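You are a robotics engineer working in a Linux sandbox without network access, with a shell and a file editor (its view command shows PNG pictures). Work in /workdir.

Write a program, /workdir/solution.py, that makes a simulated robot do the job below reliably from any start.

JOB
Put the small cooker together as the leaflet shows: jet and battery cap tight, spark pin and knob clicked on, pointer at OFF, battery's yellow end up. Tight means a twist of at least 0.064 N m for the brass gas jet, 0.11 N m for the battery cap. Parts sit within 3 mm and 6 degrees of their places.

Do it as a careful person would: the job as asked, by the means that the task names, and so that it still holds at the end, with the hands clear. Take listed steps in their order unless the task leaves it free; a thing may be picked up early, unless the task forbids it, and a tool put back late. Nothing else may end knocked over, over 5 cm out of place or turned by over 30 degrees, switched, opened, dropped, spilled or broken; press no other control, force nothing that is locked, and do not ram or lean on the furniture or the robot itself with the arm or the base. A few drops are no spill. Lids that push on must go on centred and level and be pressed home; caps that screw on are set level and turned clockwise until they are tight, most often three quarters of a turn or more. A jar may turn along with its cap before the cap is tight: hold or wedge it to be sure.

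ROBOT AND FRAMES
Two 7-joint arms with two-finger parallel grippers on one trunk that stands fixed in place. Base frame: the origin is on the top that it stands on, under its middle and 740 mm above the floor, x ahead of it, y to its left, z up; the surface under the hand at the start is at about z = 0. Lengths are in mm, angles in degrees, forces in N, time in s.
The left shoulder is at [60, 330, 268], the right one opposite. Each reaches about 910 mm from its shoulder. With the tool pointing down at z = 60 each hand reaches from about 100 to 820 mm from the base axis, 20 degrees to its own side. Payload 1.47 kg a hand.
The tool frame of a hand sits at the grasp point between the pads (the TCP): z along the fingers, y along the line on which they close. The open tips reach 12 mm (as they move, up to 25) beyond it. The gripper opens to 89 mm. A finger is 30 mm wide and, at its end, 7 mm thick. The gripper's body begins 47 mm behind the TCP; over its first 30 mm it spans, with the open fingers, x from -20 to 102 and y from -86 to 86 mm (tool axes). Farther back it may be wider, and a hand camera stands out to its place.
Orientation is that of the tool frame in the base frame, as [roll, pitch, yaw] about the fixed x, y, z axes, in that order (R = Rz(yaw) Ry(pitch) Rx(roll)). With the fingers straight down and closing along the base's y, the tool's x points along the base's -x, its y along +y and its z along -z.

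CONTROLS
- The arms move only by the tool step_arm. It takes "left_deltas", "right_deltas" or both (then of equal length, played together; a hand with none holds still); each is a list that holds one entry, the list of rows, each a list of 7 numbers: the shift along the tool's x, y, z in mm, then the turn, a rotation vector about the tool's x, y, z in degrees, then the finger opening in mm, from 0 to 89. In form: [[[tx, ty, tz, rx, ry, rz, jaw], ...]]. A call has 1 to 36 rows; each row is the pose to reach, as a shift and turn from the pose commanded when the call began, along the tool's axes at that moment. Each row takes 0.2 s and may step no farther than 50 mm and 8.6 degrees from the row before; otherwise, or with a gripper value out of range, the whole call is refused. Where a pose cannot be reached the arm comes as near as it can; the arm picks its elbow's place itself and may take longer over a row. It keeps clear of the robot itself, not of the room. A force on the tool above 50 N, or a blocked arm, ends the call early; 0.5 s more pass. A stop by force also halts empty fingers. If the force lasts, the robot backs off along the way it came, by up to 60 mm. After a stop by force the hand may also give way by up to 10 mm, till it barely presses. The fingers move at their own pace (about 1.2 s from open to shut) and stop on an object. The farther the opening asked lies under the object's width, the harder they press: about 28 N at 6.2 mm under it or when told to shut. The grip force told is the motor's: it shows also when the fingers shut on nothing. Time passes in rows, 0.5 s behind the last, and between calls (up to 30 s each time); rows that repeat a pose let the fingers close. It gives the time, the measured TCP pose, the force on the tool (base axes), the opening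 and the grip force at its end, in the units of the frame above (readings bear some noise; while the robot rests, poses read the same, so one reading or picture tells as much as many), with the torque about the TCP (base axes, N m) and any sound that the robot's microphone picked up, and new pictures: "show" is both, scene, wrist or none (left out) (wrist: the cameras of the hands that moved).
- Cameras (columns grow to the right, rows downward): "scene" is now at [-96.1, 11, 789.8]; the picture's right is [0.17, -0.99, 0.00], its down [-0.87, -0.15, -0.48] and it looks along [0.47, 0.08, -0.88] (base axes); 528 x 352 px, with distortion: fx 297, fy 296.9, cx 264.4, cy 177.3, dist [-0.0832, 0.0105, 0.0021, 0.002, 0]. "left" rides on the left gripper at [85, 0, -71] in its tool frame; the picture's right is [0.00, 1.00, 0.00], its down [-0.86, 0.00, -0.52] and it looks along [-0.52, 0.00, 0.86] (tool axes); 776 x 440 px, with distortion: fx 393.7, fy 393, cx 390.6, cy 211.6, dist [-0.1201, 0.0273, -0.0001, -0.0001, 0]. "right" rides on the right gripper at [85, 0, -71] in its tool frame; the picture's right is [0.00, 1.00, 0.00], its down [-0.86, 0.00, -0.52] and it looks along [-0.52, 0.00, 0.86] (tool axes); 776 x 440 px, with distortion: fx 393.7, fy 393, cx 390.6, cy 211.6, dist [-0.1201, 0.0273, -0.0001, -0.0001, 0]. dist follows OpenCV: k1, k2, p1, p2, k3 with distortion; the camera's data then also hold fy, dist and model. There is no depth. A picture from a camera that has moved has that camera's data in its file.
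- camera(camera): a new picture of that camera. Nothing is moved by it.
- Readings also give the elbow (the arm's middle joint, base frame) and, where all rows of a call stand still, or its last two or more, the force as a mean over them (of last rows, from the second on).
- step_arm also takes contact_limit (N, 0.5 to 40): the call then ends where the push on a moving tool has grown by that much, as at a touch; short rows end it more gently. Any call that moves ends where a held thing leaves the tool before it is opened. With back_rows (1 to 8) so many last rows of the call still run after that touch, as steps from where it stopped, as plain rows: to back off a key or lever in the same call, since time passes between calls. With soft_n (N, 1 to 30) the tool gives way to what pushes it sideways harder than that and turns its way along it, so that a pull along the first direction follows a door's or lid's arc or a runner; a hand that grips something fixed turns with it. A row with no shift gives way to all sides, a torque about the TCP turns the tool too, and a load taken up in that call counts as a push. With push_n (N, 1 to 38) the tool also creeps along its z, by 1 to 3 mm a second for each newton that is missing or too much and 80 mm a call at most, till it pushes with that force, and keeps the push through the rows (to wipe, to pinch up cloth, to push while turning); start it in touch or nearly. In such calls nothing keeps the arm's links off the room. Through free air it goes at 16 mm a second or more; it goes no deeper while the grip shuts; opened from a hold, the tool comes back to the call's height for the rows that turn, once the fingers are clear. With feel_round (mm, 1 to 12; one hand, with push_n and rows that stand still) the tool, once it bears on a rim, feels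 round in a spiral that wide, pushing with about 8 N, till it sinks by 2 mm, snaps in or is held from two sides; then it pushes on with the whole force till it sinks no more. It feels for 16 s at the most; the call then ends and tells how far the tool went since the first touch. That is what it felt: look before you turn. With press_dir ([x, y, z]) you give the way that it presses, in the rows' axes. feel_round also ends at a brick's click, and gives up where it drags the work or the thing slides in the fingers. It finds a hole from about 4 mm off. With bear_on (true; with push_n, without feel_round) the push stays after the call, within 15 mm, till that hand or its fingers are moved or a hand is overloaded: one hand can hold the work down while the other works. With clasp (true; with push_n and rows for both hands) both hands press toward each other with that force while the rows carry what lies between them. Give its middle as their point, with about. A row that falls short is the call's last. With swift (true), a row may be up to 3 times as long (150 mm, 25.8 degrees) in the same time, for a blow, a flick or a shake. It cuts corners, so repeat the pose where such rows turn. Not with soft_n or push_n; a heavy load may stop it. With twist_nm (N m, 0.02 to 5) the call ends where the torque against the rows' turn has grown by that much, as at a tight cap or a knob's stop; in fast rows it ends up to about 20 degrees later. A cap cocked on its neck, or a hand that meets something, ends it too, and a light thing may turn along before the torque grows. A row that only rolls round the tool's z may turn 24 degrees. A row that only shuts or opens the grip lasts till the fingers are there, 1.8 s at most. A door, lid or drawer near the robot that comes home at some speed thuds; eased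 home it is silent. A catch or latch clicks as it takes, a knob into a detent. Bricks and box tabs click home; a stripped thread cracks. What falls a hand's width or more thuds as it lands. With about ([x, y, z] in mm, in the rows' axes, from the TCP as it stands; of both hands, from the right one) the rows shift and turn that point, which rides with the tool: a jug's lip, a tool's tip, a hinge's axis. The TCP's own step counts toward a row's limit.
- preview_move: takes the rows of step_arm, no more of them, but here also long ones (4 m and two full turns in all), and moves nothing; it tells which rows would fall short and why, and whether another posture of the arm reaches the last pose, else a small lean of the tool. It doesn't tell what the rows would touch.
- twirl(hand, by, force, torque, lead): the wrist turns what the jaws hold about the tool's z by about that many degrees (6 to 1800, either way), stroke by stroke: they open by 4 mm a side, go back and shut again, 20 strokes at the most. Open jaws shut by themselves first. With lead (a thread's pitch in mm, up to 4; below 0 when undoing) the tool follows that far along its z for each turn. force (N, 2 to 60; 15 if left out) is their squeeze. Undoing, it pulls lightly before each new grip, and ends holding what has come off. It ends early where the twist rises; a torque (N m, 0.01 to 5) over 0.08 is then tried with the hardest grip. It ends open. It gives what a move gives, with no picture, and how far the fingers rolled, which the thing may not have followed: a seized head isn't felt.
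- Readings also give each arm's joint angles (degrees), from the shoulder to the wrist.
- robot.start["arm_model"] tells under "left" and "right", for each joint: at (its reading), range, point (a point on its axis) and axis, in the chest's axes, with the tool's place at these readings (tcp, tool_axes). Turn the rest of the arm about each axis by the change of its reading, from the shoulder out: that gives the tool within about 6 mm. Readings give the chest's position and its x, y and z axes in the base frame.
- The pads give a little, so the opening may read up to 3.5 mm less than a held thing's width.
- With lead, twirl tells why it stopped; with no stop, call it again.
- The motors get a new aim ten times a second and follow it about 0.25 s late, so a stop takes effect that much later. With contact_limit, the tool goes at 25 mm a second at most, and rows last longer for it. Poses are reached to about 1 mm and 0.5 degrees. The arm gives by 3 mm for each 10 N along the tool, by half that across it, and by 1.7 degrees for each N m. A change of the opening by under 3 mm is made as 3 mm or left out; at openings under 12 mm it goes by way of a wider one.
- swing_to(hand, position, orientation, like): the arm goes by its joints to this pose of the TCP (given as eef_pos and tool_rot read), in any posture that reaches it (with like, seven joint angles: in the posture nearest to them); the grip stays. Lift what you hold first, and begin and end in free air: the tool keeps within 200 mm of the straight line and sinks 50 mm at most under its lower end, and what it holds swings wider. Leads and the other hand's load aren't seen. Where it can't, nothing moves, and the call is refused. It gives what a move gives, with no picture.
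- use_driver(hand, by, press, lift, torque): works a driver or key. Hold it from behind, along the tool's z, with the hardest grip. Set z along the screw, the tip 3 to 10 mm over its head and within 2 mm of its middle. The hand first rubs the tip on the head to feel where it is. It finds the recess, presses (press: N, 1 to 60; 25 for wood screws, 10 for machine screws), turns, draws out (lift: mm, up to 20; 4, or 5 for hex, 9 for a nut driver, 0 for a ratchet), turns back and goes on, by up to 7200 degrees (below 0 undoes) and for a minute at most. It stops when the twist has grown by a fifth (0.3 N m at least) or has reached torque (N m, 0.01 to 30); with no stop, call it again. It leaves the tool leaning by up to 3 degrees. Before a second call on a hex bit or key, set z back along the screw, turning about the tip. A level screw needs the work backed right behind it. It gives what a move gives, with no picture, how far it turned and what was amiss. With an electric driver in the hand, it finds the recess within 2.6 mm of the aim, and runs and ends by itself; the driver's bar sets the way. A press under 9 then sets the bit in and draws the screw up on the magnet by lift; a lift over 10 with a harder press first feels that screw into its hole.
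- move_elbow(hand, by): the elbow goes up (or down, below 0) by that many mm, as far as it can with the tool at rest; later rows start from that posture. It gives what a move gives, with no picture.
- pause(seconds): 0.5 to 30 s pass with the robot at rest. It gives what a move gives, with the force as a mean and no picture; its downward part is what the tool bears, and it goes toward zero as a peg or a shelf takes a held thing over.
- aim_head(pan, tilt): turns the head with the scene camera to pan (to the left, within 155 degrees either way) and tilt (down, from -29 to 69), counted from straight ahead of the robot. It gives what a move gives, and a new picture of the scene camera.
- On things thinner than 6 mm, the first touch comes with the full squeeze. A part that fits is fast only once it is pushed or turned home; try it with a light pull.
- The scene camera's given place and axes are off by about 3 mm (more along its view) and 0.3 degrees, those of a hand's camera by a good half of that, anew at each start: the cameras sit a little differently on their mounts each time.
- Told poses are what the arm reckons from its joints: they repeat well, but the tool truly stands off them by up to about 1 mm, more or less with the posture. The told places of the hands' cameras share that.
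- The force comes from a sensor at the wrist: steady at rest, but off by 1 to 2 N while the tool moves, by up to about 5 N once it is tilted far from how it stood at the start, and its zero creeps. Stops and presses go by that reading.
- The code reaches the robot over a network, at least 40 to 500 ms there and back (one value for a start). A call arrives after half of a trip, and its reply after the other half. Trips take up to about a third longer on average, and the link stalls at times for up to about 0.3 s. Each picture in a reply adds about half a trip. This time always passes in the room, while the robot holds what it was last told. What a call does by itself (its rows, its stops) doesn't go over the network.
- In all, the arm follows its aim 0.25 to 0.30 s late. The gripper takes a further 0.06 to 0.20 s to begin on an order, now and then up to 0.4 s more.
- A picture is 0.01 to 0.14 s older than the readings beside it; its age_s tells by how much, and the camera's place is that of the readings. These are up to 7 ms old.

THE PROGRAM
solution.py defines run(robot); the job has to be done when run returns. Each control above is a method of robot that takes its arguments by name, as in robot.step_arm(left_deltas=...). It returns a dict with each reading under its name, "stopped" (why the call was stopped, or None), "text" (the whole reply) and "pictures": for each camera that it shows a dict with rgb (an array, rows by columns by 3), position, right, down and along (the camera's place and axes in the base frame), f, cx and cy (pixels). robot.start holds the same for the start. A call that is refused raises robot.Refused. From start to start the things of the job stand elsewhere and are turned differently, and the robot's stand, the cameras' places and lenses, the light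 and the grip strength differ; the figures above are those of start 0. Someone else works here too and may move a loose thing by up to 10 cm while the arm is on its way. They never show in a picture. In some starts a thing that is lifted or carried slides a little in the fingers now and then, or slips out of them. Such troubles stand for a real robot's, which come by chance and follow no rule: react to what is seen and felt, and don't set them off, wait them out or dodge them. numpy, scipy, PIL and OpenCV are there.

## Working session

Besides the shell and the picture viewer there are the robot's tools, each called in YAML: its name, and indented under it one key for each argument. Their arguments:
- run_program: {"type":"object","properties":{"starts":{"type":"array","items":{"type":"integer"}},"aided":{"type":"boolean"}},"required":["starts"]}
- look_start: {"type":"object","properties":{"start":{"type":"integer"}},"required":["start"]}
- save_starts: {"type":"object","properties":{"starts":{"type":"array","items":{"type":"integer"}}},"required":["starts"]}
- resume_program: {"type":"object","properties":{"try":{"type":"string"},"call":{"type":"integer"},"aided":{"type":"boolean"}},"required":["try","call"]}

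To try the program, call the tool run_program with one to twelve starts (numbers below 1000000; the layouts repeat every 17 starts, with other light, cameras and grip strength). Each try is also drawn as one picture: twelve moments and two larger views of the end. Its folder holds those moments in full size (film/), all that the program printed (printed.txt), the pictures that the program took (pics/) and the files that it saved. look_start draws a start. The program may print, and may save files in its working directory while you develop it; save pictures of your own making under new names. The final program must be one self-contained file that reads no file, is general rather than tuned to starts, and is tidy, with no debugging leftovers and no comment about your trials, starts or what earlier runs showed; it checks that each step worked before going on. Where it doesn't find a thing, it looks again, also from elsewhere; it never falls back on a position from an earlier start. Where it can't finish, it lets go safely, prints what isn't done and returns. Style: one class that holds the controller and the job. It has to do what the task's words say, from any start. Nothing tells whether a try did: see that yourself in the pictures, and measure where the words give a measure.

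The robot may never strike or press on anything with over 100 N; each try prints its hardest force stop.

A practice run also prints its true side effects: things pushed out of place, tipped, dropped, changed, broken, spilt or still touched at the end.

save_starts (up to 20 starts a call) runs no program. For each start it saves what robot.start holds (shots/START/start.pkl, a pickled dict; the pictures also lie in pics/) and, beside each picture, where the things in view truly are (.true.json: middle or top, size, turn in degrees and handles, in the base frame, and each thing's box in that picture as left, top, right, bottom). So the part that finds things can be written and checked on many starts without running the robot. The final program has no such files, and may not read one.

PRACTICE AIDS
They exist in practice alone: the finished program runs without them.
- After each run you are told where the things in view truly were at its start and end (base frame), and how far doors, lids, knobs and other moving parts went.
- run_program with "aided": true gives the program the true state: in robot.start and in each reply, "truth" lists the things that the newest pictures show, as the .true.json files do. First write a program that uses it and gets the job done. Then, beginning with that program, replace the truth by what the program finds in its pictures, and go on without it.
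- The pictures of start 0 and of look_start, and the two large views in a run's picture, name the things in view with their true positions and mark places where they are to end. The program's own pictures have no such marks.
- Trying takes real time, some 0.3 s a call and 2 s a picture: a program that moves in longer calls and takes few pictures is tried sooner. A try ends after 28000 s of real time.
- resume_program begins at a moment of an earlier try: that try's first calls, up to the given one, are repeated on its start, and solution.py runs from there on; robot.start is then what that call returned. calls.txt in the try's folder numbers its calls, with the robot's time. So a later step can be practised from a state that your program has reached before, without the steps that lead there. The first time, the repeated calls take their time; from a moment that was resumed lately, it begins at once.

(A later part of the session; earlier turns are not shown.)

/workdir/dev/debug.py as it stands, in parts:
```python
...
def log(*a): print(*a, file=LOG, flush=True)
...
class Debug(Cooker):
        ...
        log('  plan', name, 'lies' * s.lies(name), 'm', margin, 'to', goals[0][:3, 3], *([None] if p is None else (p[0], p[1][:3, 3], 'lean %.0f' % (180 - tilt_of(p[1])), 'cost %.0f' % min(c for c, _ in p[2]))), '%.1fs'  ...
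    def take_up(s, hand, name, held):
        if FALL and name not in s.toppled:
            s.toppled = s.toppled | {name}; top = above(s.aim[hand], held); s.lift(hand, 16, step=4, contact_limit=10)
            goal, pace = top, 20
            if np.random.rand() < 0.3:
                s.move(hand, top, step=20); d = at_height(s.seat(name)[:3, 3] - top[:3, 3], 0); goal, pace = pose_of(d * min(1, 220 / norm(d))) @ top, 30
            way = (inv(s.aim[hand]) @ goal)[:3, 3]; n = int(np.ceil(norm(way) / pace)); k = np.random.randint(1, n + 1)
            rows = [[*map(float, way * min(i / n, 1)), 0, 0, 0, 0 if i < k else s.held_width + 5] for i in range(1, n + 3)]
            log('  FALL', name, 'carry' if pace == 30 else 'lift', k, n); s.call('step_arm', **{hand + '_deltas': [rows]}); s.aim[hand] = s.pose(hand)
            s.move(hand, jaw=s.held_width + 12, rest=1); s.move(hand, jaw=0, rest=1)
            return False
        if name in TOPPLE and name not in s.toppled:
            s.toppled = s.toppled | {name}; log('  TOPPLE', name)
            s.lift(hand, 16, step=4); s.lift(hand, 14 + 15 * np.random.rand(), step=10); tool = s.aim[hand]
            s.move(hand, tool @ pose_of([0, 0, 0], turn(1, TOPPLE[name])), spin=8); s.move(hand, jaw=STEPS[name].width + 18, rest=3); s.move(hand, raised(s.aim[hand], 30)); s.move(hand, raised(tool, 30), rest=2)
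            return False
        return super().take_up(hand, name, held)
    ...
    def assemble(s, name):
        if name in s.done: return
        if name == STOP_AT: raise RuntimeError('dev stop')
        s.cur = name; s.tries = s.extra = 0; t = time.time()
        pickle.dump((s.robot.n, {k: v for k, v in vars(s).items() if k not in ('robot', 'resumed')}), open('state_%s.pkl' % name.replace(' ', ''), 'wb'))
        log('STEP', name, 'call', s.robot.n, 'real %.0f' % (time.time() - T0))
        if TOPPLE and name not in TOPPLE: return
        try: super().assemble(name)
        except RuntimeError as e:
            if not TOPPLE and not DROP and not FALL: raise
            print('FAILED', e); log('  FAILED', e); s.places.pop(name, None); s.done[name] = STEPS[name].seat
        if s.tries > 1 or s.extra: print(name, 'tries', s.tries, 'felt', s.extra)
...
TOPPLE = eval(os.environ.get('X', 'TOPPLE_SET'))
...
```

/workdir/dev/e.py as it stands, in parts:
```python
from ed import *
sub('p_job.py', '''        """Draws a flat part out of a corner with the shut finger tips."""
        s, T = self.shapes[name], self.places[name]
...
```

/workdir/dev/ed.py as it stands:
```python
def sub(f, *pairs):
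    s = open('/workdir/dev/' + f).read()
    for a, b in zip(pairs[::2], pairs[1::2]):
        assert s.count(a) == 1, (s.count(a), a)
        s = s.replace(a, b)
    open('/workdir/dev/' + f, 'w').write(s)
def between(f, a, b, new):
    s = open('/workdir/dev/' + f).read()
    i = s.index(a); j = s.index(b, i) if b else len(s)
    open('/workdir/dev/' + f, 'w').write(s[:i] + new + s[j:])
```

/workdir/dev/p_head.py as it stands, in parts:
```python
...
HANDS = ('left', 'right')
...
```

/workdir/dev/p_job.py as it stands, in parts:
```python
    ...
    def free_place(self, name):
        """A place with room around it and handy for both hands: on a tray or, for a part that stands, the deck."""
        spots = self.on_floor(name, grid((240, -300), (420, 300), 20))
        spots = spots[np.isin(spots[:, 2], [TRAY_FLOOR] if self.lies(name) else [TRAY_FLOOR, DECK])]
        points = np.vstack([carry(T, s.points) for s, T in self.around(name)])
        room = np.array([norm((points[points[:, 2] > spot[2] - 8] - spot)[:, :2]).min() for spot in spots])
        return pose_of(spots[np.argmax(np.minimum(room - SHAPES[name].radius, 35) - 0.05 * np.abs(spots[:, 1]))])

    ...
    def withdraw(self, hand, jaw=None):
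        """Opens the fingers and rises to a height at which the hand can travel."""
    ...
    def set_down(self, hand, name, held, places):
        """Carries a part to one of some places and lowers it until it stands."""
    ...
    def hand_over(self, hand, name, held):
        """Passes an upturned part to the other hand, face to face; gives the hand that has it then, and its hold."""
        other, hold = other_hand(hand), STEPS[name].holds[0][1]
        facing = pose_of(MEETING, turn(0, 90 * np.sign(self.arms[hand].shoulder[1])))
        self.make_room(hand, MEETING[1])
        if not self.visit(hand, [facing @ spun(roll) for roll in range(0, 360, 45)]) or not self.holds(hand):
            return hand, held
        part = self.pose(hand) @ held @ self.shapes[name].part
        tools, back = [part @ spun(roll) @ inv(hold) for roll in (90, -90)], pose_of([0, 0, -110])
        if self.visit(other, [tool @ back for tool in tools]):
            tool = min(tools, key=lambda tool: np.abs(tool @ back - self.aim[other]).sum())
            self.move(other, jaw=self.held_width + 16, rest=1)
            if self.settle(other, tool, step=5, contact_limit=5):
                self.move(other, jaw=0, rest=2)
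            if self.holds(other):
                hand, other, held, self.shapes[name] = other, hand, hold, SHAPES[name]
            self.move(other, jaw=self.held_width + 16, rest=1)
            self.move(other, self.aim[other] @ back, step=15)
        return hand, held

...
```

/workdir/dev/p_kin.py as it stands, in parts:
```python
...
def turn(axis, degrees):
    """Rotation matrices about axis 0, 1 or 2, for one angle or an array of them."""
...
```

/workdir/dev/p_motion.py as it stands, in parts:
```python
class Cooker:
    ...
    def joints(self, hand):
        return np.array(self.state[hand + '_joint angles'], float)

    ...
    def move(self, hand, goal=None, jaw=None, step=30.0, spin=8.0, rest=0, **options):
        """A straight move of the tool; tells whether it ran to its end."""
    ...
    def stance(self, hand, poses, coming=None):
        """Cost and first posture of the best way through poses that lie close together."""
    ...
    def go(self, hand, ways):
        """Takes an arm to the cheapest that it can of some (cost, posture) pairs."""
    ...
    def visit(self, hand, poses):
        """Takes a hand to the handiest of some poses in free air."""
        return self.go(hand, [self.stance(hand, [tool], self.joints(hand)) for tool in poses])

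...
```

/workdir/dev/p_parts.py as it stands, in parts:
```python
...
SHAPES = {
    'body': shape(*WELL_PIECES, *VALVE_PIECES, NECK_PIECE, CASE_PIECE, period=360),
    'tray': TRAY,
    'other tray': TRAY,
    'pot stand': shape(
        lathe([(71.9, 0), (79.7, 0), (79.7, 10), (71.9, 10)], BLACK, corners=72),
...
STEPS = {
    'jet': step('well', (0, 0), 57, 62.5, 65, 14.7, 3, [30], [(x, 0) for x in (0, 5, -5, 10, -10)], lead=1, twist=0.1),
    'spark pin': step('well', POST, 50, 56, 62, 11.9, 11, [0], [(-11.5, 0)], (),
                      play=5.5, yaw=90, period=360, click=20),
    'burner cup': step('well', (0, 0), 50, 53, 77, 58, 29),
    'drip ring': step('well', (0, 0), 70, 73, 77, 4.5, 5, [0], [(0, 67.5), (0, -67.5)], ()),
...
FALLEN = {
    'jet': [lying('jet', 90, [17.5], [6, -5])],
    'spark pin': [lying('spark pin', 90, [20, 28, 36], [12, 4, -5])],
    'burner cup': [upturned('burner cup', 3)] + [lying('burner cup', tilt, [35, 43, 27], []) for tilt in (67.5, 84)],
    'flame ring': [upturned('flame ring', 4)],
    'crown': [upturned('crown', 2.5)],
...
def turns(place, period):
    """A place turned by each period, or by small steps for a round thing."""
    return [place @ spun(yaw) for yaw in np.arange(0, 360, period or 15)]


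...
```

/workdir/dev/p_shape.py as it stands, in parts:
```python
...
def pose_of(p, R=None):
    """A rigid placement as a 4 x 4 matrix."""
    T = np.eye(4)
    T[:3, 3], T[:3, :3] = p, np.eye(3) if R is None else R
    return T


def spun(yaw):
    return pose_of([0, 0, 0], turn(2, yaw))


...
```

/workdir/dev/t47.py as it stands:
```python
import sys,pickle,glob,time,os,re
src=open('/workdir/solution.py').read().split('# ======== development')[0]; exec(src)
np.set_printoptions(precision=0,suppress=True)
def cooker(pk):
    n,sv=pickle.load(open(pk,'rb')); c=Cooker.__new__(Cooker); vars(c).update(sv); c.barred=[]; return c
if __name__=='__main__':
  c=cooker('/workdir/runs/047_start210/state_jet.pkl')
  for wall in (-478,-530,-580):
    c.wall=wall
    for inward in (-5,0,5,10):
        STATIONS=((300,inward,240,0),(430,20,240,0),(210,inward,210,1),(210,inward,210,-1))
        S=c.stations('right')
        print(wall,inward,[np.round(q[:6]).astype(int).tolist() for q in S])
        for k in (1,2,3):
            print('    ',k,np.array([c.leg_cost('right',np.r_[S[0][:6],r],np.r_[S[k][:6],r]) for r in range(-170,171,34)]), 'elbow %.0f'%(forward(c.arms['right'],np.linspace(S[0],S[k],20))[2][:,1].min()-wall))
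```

```bash
cd /workdir/dev; cat > t50.py <<'E'
exec(open('t47.py').read().split("if __name__")[0])
c=cooker('/workdir/runs/047_start210/state_jet.pkl'); c.state=dict(c.state,stopped=None)
def hop(hand,a,b):
    hops.append(b.round().astype(int).tolist()); c.state[hand+'_joint angles']=b; return True
c.hop=hop
for wall in (-478,-700):
  c.wall=wall
  for M in ((360,0,260),(320,0,260)):
    for hand in HANDS:
      sg=1 if hand=='left' else -1
      facing=pose_of(M,turn(0,90*sg))
      for q0 in ([-9,-35,1,136,0,79,-99],[-61,-33,-18*sg,152,169*sg,-60,-160],[60,0,-20,127,0,54,60]):
        for back in (0,110):
            c.state[hand+'_joint angles']=np.array(q0,float); hops=[]; c.barred=[]
            ok=c.visit(hand,[facing@spun(roll)@pose_of([0,0,-back]) for roll in (range(0,360,45) if not back else (45,225))])
            print(wall,M,hand,back,ok,len(c.barred),hops)
E
python3 t50.py
```

```text
-478 (360, 0, 260) left 0 True 0 [[7, -35, -2, 146, -1, 69, -99], [-5, 29, 20, 142, -79, -79, -81]]
-478 (360, 0, 260) left 110 True 0 [[-56, -14, 49, 155, 89, 103, -102]]
-478 (360, 0, 260) left 0 True 0 [[1, -7, 17, 153, 106, 82, -57]]
-478 (360, 0, 260) left 110 True 0 [[-68, -19, 60, 155, 91, 109, -102]]
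-478 (360, 0, 260) left 0 True 0 [[-5, 29, 20, 142, -79, -79, -36]]
-478 (360, 0, 260) left 110 True 0 [[-55, -14, 48, 155, 89, 103, 78]]
-478 (360, 0, 260) right 0 True 0 [[1, -35, 3, 146, 2, 69, -99], [-6, 29, 20, 142, -79, -78, -36]]
-478 (360, 0, 260) right 110 True 0 [[-57, -14, 50, 155, 89, 103, -12]]
-478 (360, 0, 260) right 0 True 0 [[1, -35, 3, 146, 2, 69, -160], [-6, 29, 20, 142, -79, -78, -81]]
-478 (360, 0, 260) right 110 True 0 [[1, -35, 3, 146, 2, 69, -12], [-57, -14, 50, 155, 89, 103, -12]]
-478 (360, 0, 260) right 0 True 0 [[-6, 29, 20, 142, -79, -78, -36]]
-478 (360, 0, 260) right 110 True 0 [[-57, -14, 50, 155, 89, 103, -12]]
-478 (320, 0, 260) left 0 True 0 [[7, -35, -2, 146, -1, 69, -99], [-8, 26, 25, 151, -77, -78, -87]]
-478 (320, 0, 260) left 110 True 0 [[39, -24, -44, 164, 78, 78, -99]]
-478 (320, 0, 260) left 0 True 0 [[8, -15, 12, 160, 108, 81, -102]]
-478 (320, 0, 260) left 110 True 0 [[39, -23, -25, 140, 169, -61, -99], [7, -35, -2, 146, -1, 69, -99], [39, -24, -44, 164, 78, 78, -99]]
-478 (320, 0, 260) left 0 True 0 [[-8, 26, 25, 151, -77, -78, -42]]
-478 (320, 0, 260) left 110 True 0 [[39, -24, -44, 164, 78, 78, 81]]
-478 (320, 0, 260) right 0 True 0 [[1, -35, 3, 146, 2, 69, -99], [-9, 26, 25, 151, -77, -78, -42]]
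-478 (320, 0, 260) right 110 True 0 [[1, -35, 3, 146, 2, 69, -99], [-80, -50, 68, 164, 102, 138, -9]]
-478 (320, 0, 260) right 0 True 0 [[1, -35, 3, 146, 2, 69, -160], [-9, 26, 25, 151, -77, -78, -87]]
-478 (320, 0, 260) right 110 True 0 [[1, -35, 3, 146, 2, 69, -9], [-80, -50, 68, 164, 102, 138, -9]]
-478 (320, 0, 260) right 0 True 0 [[-9, 26, 25, 151, -77, -78, -42]]
-478 (320, 0, 260) right 110 True 0 [[-80, -50, 68, 164, 102, 138, -9]]
-700 (360, 0, 260) left 0 True 0 [[7, -35, -2, 146, -1, 69, -99], [-5, 29, 20, 142, -79, -79, -81]]
-700 (360, 0, 260) left 110 True 0 [[-56, -14, 49, 155, 89, 103, -102]]
-700 (360, 0, 260) left 0 True 0 [[1, -7, 17, 153, 106, 82, -57]]
-700 (360, 0, 260) left 110 True 0 [[-68, -19, 60, 155, 91, 109, -102]]
-700 (360, 0, 260) left 0 True 0 [[-5, 29, 20, 142, -79, -79, -36]]
-700 (360, 0, 260) left 110 True 0 [[-55, -14, 48, 155, 89, 103, 78]]
-700 (360, 0, 260) right 0 True 0 [[7, -35, -2, 146, -1, 69, -99], [-6, 29, 20, 142, -79, -78, -36]]
-700 (360, 0, 260) right 110 True 0 [[-57, -14, 50, 155, 89, 103, -12]]
-700 (360, 0, 260) right 0 True 0 [[7, -35, -2, 146, -1, 69, -160], [-6, 29, 20, 142, -79, -78, -81]]
-700 (360, 0, 260) right 110 True 0 [[7, -35, -2, 146, -1, 69, -12], [-57, -14, 50, 155, 89, 103, -12]]
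-700 (360, 0, 260) right 0 True 0 [[-6, 29, 20, 142, -79, -78, -36]]
-700 (360, 0, 260) right 110 True 0 [[-57, -14, 50, 155, 89, 103, -12]]
-700 (320, 0, 260) left 0 True 0 [[7, -35, -2, 146, -1, 69, -99], [-8, 26, 25, 151, -77, -78, -87]]
-700 (320, 0, 260) left 110 True 0 [[39, -24, -44, 164, 78, 78, -99]]
-700 (320, 0, 260) left 0 True 0 [[8, -15, 12, 160, 108, 81, -102]]
-700 (320, 0, 260) left 110 True 0 [[39, -23, -25, 140, 169, -61, -99], [7, -35, -2, 146, -1, 69, -99], [39, -24, -44, 164, 78, 78, -99]]
-700 (320, 0, 260) left 0 True 0 [[-8, 26, 25, 151, -77, -78, -42]]
-700 (320, 0, 260) left 110 True 0 [[39, -24, -44, 164, 78, 78, 81]]
-700 (320, 0, 260) right 0 True 0 [[7, -35, -2, 146, -1, 69, -99], [-9, 26, 25, 151, -77, -78, -42]]
-700 (320, 0, 260) right 110 True 0 [[39, -24, -44, 164, 78, 78, -9]]
-700 (320, 0, 260) right 0 True 0 [[7, -35, -2, 146, -1, 69, -160], [-9, 26, 25, 151, -77, -78, -87]]
-700 (320, 0, 260) right 110 True 0 [[7, -35, -2, 146, -1, 69, -9], [39, -24, -44, 164, 78, 78, -9]]
-700 (320, 0, 260) right 0 True 0 [[-9, 26, 25, 151, -77, -78, -42]]
-700 (320, 0, 260) right 110 True 0 [[39, -24, -44, 164, 78, 78, -9]]
```

```bash
cd /workdir/dev; cat > /tmp/e1.py <<'E'
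exec(open('/workdir/dev/ed.py').read())
sub('p_job.py',"if self.visit(other, [tool @ back for tool in tools]):","if self.go(other, [self.stance(other, [tool @ back, tool], self.joints(other)) for tool in tools]):")
sub('debug.py',
'''    def take_up(s, hand, name, held):
''','''    def hand_over(s, hand, name, held):
        log('  HANDOVER', name, hand); r = super().hand_over(hand, name, held); log('  HANDED', r[0] != hand); return r
    def take_up(s, hand, name, held):
        if TOPPLE.get(name) == 180 and name not in s.toppled:
            s.toppled = s.toppled | {name}; super().take_up(hand, name, held); form, real = FALLEN[name][0], STEPS[name].holds
            s.shapes[name] = SimpleNamespace(**vars(SHAPES[name]), part=inv(form.part)); STEPS[name].holds = form.other_holds
            h2, held2 = s.hand_over(hand, name, held); STEPS[name].holds = real; s.shapes[name] = form
            s.set_down(h2, name, held2, turns(s.free_place(name), 0)); s.withdraw(h2, s.held_width + 9); s.shapes[name] = SHAPES[name]
            s.move(hand, jaw=0); log('  FLIPPED', name)
            return False
''',
"if TOPPLE and name not in TOPPLE: return","if TOPPLE and name not in TOPPLE: s.places.pop('nothing', None); return")
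E
python3 /tmp/e1.py; TOP="{'burner cup': 180, 'flame ring': 180, 'crown': 180, 'battery cap': 180}" ./mk
```

```text
(no output)
```

run_program:
  starts: [225,227,229,232]
  aided: true

```text
start 225: the program ran to its end; ended at 1685 s after 587 calls; force stops 0; side effects: none; picture: runs/048_start225/film.png
truly, at the start (base frame, mm): small cooker body middle [320.0, 66.0, 45.0], turned -93.0 degrees; drip ring middle [408.0, -210.0, 10.0], turned -90.0 degrees; brass flame ring middle [255.0, 412.0, 14.0], turned 26.0 degrees; burner crown middle [253.0, 308.0, 13.0], turned -90.0 degrees; round pot stand middle [398.0, 390.0, 29.0], turned -90.0 degrees; knob collar middle [289.0, -166.0, 9.0], turned -113.0 degrees; ignition battery middle [453.0, -325.0, 29.0], turned -90.0 degrees; brass gas jet middle [313.0, -325.0, 14.0], turned 90.0 degrees; spark pin middle [383.0, -325.0, 26.0], turned 90.0 degrees; flame knob middle [268.0, -250.0, 18.0], turned -40.0 degrees; battery cap middle [248.0, -325.0, 17.0], turned 90.0 degrees; fittings tray middle [353.0, -240.0, 9.0], turned -90.0 degrees; leaflet middle [621.0, 118.0, 133.0], turned -91.0 degrees; burner tray middle [353.0, 390.0, 7.0], turned -90.0 degrees
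truly, at the end (base frame, mm): small cooker body middle [320.0, 66.0, 45.0], turned -93.0 degrees; burner cup middle [322.0, 123.0, 71.0], turned -135.0 degrees; drip ring middle [408.0, -210.0, 10.0], turned -90.0 degrees; brass flame ring middle [323.0, 123.0, 94.0], turned -34.0 degrees; burner crown middle [323.0, 124.0, 112.0], turned -154.0 degrees; round pot stand middle [398.0, 390.0, 29.0], turned -90.0 degrees; knob collar middle [289.0, -166.0, 9.0], turned -113.0 degrees; ignition battery middle [453.0, -325.0, 29.0], turned -90.0 degrees; brass gas jet middle [313.0, -325.0, 14.0], turned 90.0 degrees; spark pin middle [383.0, -325.0, 26.0], turned 90.0 degrees; flame knob middle [268.0, -250.0, 18.0], turned -40.0 degrees; battery cap middle [370.0, -20.0, 89.0], turned -49.0 degrees; burner tray middle [353.0, 390.0, 7.0], turned -90.0 degrees; fittings tray middle [353.0, -240.0, 9.0], turned -90.0 degrees
burner cup tries 3 felt 0
flame ring tries 2 felt 0
slid crown [-0.5  0.2 -4.2] 180
slid crown [-0.5  0.8 -4.2] 180
crown tries 2 felt 0
slid battery cap [0.8 1.2 1.8] 180
slid battery cap [1.6 0.9 1.8] 180
slid battery cap [ 0.  -0.1  0.9] 180
slid battery cap [ 0.9 -1.   1.1] 180
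FAILED the battery cap would not go into its place
battery cap tries 4 felt 0
done 4 calls 587 elbow gap 199 fold 179 real 1846

start 227: the program ran to its end; ended at 1104 s after 595 calls; force stops 0; side effects: none; picture: runs/048_start227/film.png
truly, at the start (base frame, mm): small cooker body middle [262.0, 134.0, 45.0], turned -170.0 degrees; drip ring middle [408.0, -110.0, 10.0], turned -90.0 degrees; brass flame ring middle [253.0, 482.0, 14.0], turned -90.0 degrees; burner crown middle [253.0, 408.0, 13.0], turned -90.0 degrees; round pot stand middle [398.0, 490.0, 29.0], turned -90.0 degrees; knob collar middle [242.0, -74.0, 9.0], turned -1.0 degrees; ignition battery middle [453.0, -225.0, 29.0], turned -90.0 degrees; brass gas jet middle [313.0, -225.0, 14.0], turned 90.0 degrees; spark pin middle [383.0, -225.0, 26.0], turned 90.0 degrees; flame knob middle [283.0, -152.0, 18.0], turned 39.0 degrees; battery cap middle [248.0, -225.0, 17.0], turned 90.0 degrees; leaflet middle [618.0, 185.0, 133.0], turned -90.0 degrees; burner tray middle [353.0, 490.0, 7.0], turned -90.0 degrees; fittings tray middle [353.0, -140.0, 9.0], turned -90.0 degrees
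truly, at the end (base frame, mm): small cooker body middle [262.0, 134.0, 45.0], turned -170.0 degrees; burner cup middle [318.0, 144.0, 71.0], turned -140.0 degrees; drip ring middle [414.0, -97.0, 10.0], turned -90.0 degrees; brass flame ring middle [440.0, -90.0, 19.0], turned -133.0 degrees; burner crown middle [386.0, -107.0, 13.0], turned -39.0 degrees; round pot stand middle [398.0, 490.0, 29.0], turned -90.0 degrees; knob collar middle [242.0, -74.0, 9.0], turned -1.0 degrees; ignition battery middle [453.0, -225.0, 29.0], turned -90.0 degrees; brass gas jet middle [313.0, -225.0, 14.0], turned 90.0 degrees; spark pin middle [383.0, -225.0, 26.0], turned 90.0 degrees; flame knob middle [284.0, -168.0, 18.0], turned 41.0 degrees; battery cap middle [190.0, 65.0, 83.0], turned 78.0 degrees; burner tray middle [353.0, 490.0, 7.0], turned -90.0 degrees; fittings tray middle [353.0, -140.0, 9.0], turned -90.0 degrees; leaflet middle [627.0, 182.0, 133.0], turned -88.0 degrees
burner cup tries 3 felt 0
FAILED the flame ring is not to be found
FAILED the crown would not go into its place
crown tries 9 felt 0
battery cap tries 3 felt 0
done 4 calls 595 elbow gap 121 fold 179 real 1244

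start 229: the program ran to its end; ended at 1912 s after 1083 calls; force stops 0; side effects: none; picture: runs/048_start229/film.png
truly, at the start (base frame, mm): small cooker body middle [215.0, 16.0, 45.0], turned -86.0 degrees; burner cup middle [72.0, 467.0, 21.0], turned 91.0 degrees; drip ring middle [332.0, -280.0, 10.0], turned -89.0 degrees; burner crown middle [200.0, 265.0, 13.0], turned -90.0 degrees; round pot stand middle [344.0, 348.0, 29.0], turned -90.0 degrees; knob collar middle [192.0, -240.0, 9.0], turned -89.0 degrees; ignition battery middle [379.0, -395.0, 29.0], turned -89.0 degrees; brass gas jet middle [239.0, -396.0, 14.0], turned 91.0 degrees; spark pin middle [309.0, -396.0, 26.0], turned 91.0 degrees; flame knob middle [223.0, -306.0, 18.0], turned 100.0 degrees; battery cap middle [174.0, -397.0, 17.0], turned 91.0 degrees; fittings tray middle [278.0, -311.0, 9.0], turned -89.0 degrees; leaflet middle [570.0, -36.0, 133.0], turned -88.0 degrees
truly, at the end (base frame, mm): small cooker body middle [215.0, 16.0, 45.0], turned -86.0 degrees; burner cup middle [212.0, 74.0, 71.0], turned 131.0 degrees; drip ring middle [332.0, -280.0, 10.0], turned -89.0 degrees; brass flame ring middle [340.0, -280.0, 14.0], turned -81.0 degrees; burner crown middle [210.0, 79.0, 93.0], turned -140.0 degrees; round pot stand middle [344.0, 348.0, 29.0], turned -90.0 degrees; knob collar middle [192.0, -240.0, 9.0], turned -89.0 degrees; ignition battery middle [379.0, -395.0, 29.0], turned -89.0 degrees; brass gas jet middle [239.0, -396.0, 14.0], turned 91.0 degrees; spark pin middle [309.0, -396.0, 26.0], turned 91.0 degrees; flame knob middle [223.0, -306.0, 18.0], turned 100.0 degrees; battery cap middle [275.0, -62.0, 83.0], turned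 118.0 degrees; burner tray middle [299.0, 348.0, 7.0], turned -90.0 degrees; fittings tray middle [278.0, -311.0, 9.0], turned -89.0 degrees
burner cup tries 2 felt 0
slid flame ring [ 0.3 -0.3 -2.7] 180
slid flame ring [ 0.2  0.2 -3.7] 180
slid flame ring [-0.2  0.4 -3. ] 180
slid flame ring [-0.2 -0.1 -3.3] 180
slid flame ring [-0.1 -0.3 -3.9] 180
slid flame ring [ 0.1  0.4 -3.9] 180
slid flame ring [ 0.4 -0.3 -2.9] 180
slid flame ring [-0.4  0.4 -2.9] 180
slid flame ring [ 0.4  0.2 -3.1] 180
slid flame ring [-0.4  0.8 -3.6] 180
slid flame ring [ 0.1  0.  -4. ] 180
slid flame ring [-0.4  0.2 -2.2] 180
FAILED the flame ring would not go into its place
flame ring tries 3 felt 554
slid crown [-0.7 -0.  -4. ] 180
slid crown [-1.  -0.3 -4. ] 180
FAILED the crown is not to be found
crown tries 2 felt 0
battery cap tries 2 felt 0
done 4 calls 1083 elbow gap 238 fold 177 real 1921

start 232: the program ran to its end; ended at 1702 s after 687 calls; force stops 0; side effects: none; picture: runs/048_start232/film.png
truly, at the start (base frame, mm): small cooker body middle [315.0, -132.0, 45.0], turned -89.0 degrees; burner cup middle [132.0, 184.0, 21.0], turned -163.0 degrees; drip ring middle [412.0, -417.0, 10.0], turned -103.0 degrees; brass flame ring middle [230.0, 289.0, 15.0], turned -102.0 degrees; burner crown middle [253.0, 108.0, 13.0], turned -90.0 degrees; round pot stand middle [398.0, 190.0, 29.0], turned -90.0 degrees; knob collar middle [259.0, -381.0, 9.0], turned -94.0 degrees; ignition battery middle [432.0, -551.0, 29.0], turned -94.0 degrees; brass gas jet middle [293.0, -541.0, 14.0], turned 86.0 degrees; spark pin middle [362.0, -546.0, 26.0], turned 86.0 degrees; flame knob middle [279.0, -467.0, 18.0], turned -168.0 degrees; battery cap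 middle [228.0, -536.0, 17.0], turned 86.0 degrees; leaflet middle [628.0, -103.0, 133.0], turned -89.0 degrees; burner tray middle [353.0, 190.0, 7.0], turned -90.0 degrees
truly, at the end (base frame, mm): small cooker body middle [315.0, -132.0, 45.0], turned -89.0 degrees; burner cup middle [315.0, -75.0, 71.0], turned -79.0 degrees; drip ring middle [412.0, -417.0, 10.0], turned -103.0 degrees; brass flame ring middle [315.0, -76.0, 94.0], turned 167.0 degrees; burner crown middle [315.0, -75.0, 105.0], turned 109.0 degrees; round pot stand middle [398.0, 190.0, 29.0], turned -90.0 degrees; knob collar middle [259.0, -381.0, 9.0], turned -94.0 degrees; ignition battery middle [432.0, -551.0, 29.0], turned -94.0 degrees; brass gas jet middle [293.0, -541.0, 14.0], turned 86.0 degrees; spark pin middle [362.0, -546.0, 26.0], turned 86.0 degrees; flame knob middle [279.0, -467.0, 18.0], turned -168.0 degrees; battery cap middle [370.0, -215.0, 89.0], turned 172.0 degrees; fittings tray middle [339.0, -459.0, 9.0], turned -94.0 degrees; burner tray middle [353.0, 190.0, 7.0], turned -90.0 degrees
burner cup tries 4 felt 0
flame ring tries 4 felt 0
crown tries 3 felt 0
slid battery cap [1.4 0.6 0.9] 180
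slid battery cap [1.1 0.5 0.2] 180
slid battery cap [ 0.6 -0.7  1.2] 180
slid battery cap [ 0.8 -0.2  1. ] 180
FAILED the battery cap would not go into its place
battery cap tries 4 felt 0
done 4 calls 687 elbow gap 150 fold 176 real 1800
```

```bash
cd /workdir/dev; ls; cat mk; wc -l p_*.py; ls ../runs | tail -20
```

```text
bak34
bak35
bak38
bak40
bak41
bak46
base.py
debug.py
e.py
e1.py
ed.py
exp.py
final_042.py
geo.py
kin.py
lab.py
last
lg
m33.pkl
mk
mounts.pkl
old
old_lab.py
old_see.py
p_head.py
p_job.py
p_kin.py
p_motion.py
p_parts.py
p_see.py
p_shape.py
pv
sheet.py
t1.py
t10.py
t11.py
t12.py
t13.py
t14.py
t15.py
t16.py
t17.py
t18.py
t19.py
t2.py
t20.py
t21.py
t22.py
t23.py
t24.py
t25.py
t26.py
t27.py
t28.py
t29.py
t3.py
t30.py
t31.py
t32.py
t33.py
t34.py
t35.py
t36.py
t37.py
t38.py
t39.py
t4.py
t40.py
t41.py
t42.py
t43.py
t44.py
t45.py
t46.py
t47.py
t48.py
t49.py
t5.py
t50.py
t6.py
t7.py
t8.py
t9.py
#!/bin/bash
# mk [final | RESUME_PKL [STOP_AT]]
cd /workdir; cat dev/p_head.py dev/p_kin.py dev/p_shape.py dev/p_parts.py dev/p_see.py dev/p_motion.py dev/p_job.py > solution.py
if [ "$1" != final ]; then sed "s/eval(os.environ.get(.X., .TOPPLE_SET.))/${TOP:-dict()}/" dev/debug.py >> solution.py; echo "RESUME='$1'; STOP_AT='$2'" >> solution.py; fi
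python3 -m py_compile solution.py; python3 -m pyflakes solution.py 2>/dev/null | head
   40 p_head.py
  586 p_job.py
  118 p_kin.py
  236 p_motion.py
  195 p_parts.py
  326 p_see.py
   85 p_shape.py
 1586 total
044_start3400
045_start3400
046_start129
046_start133
046_start139
046_start143
046_start148
046_start152
047_start204
047_start206
047_start208
047_start210
047_start212
047_start214
047_start216
047_start218
048_start225
048_start227
048_start229
048_start232
```

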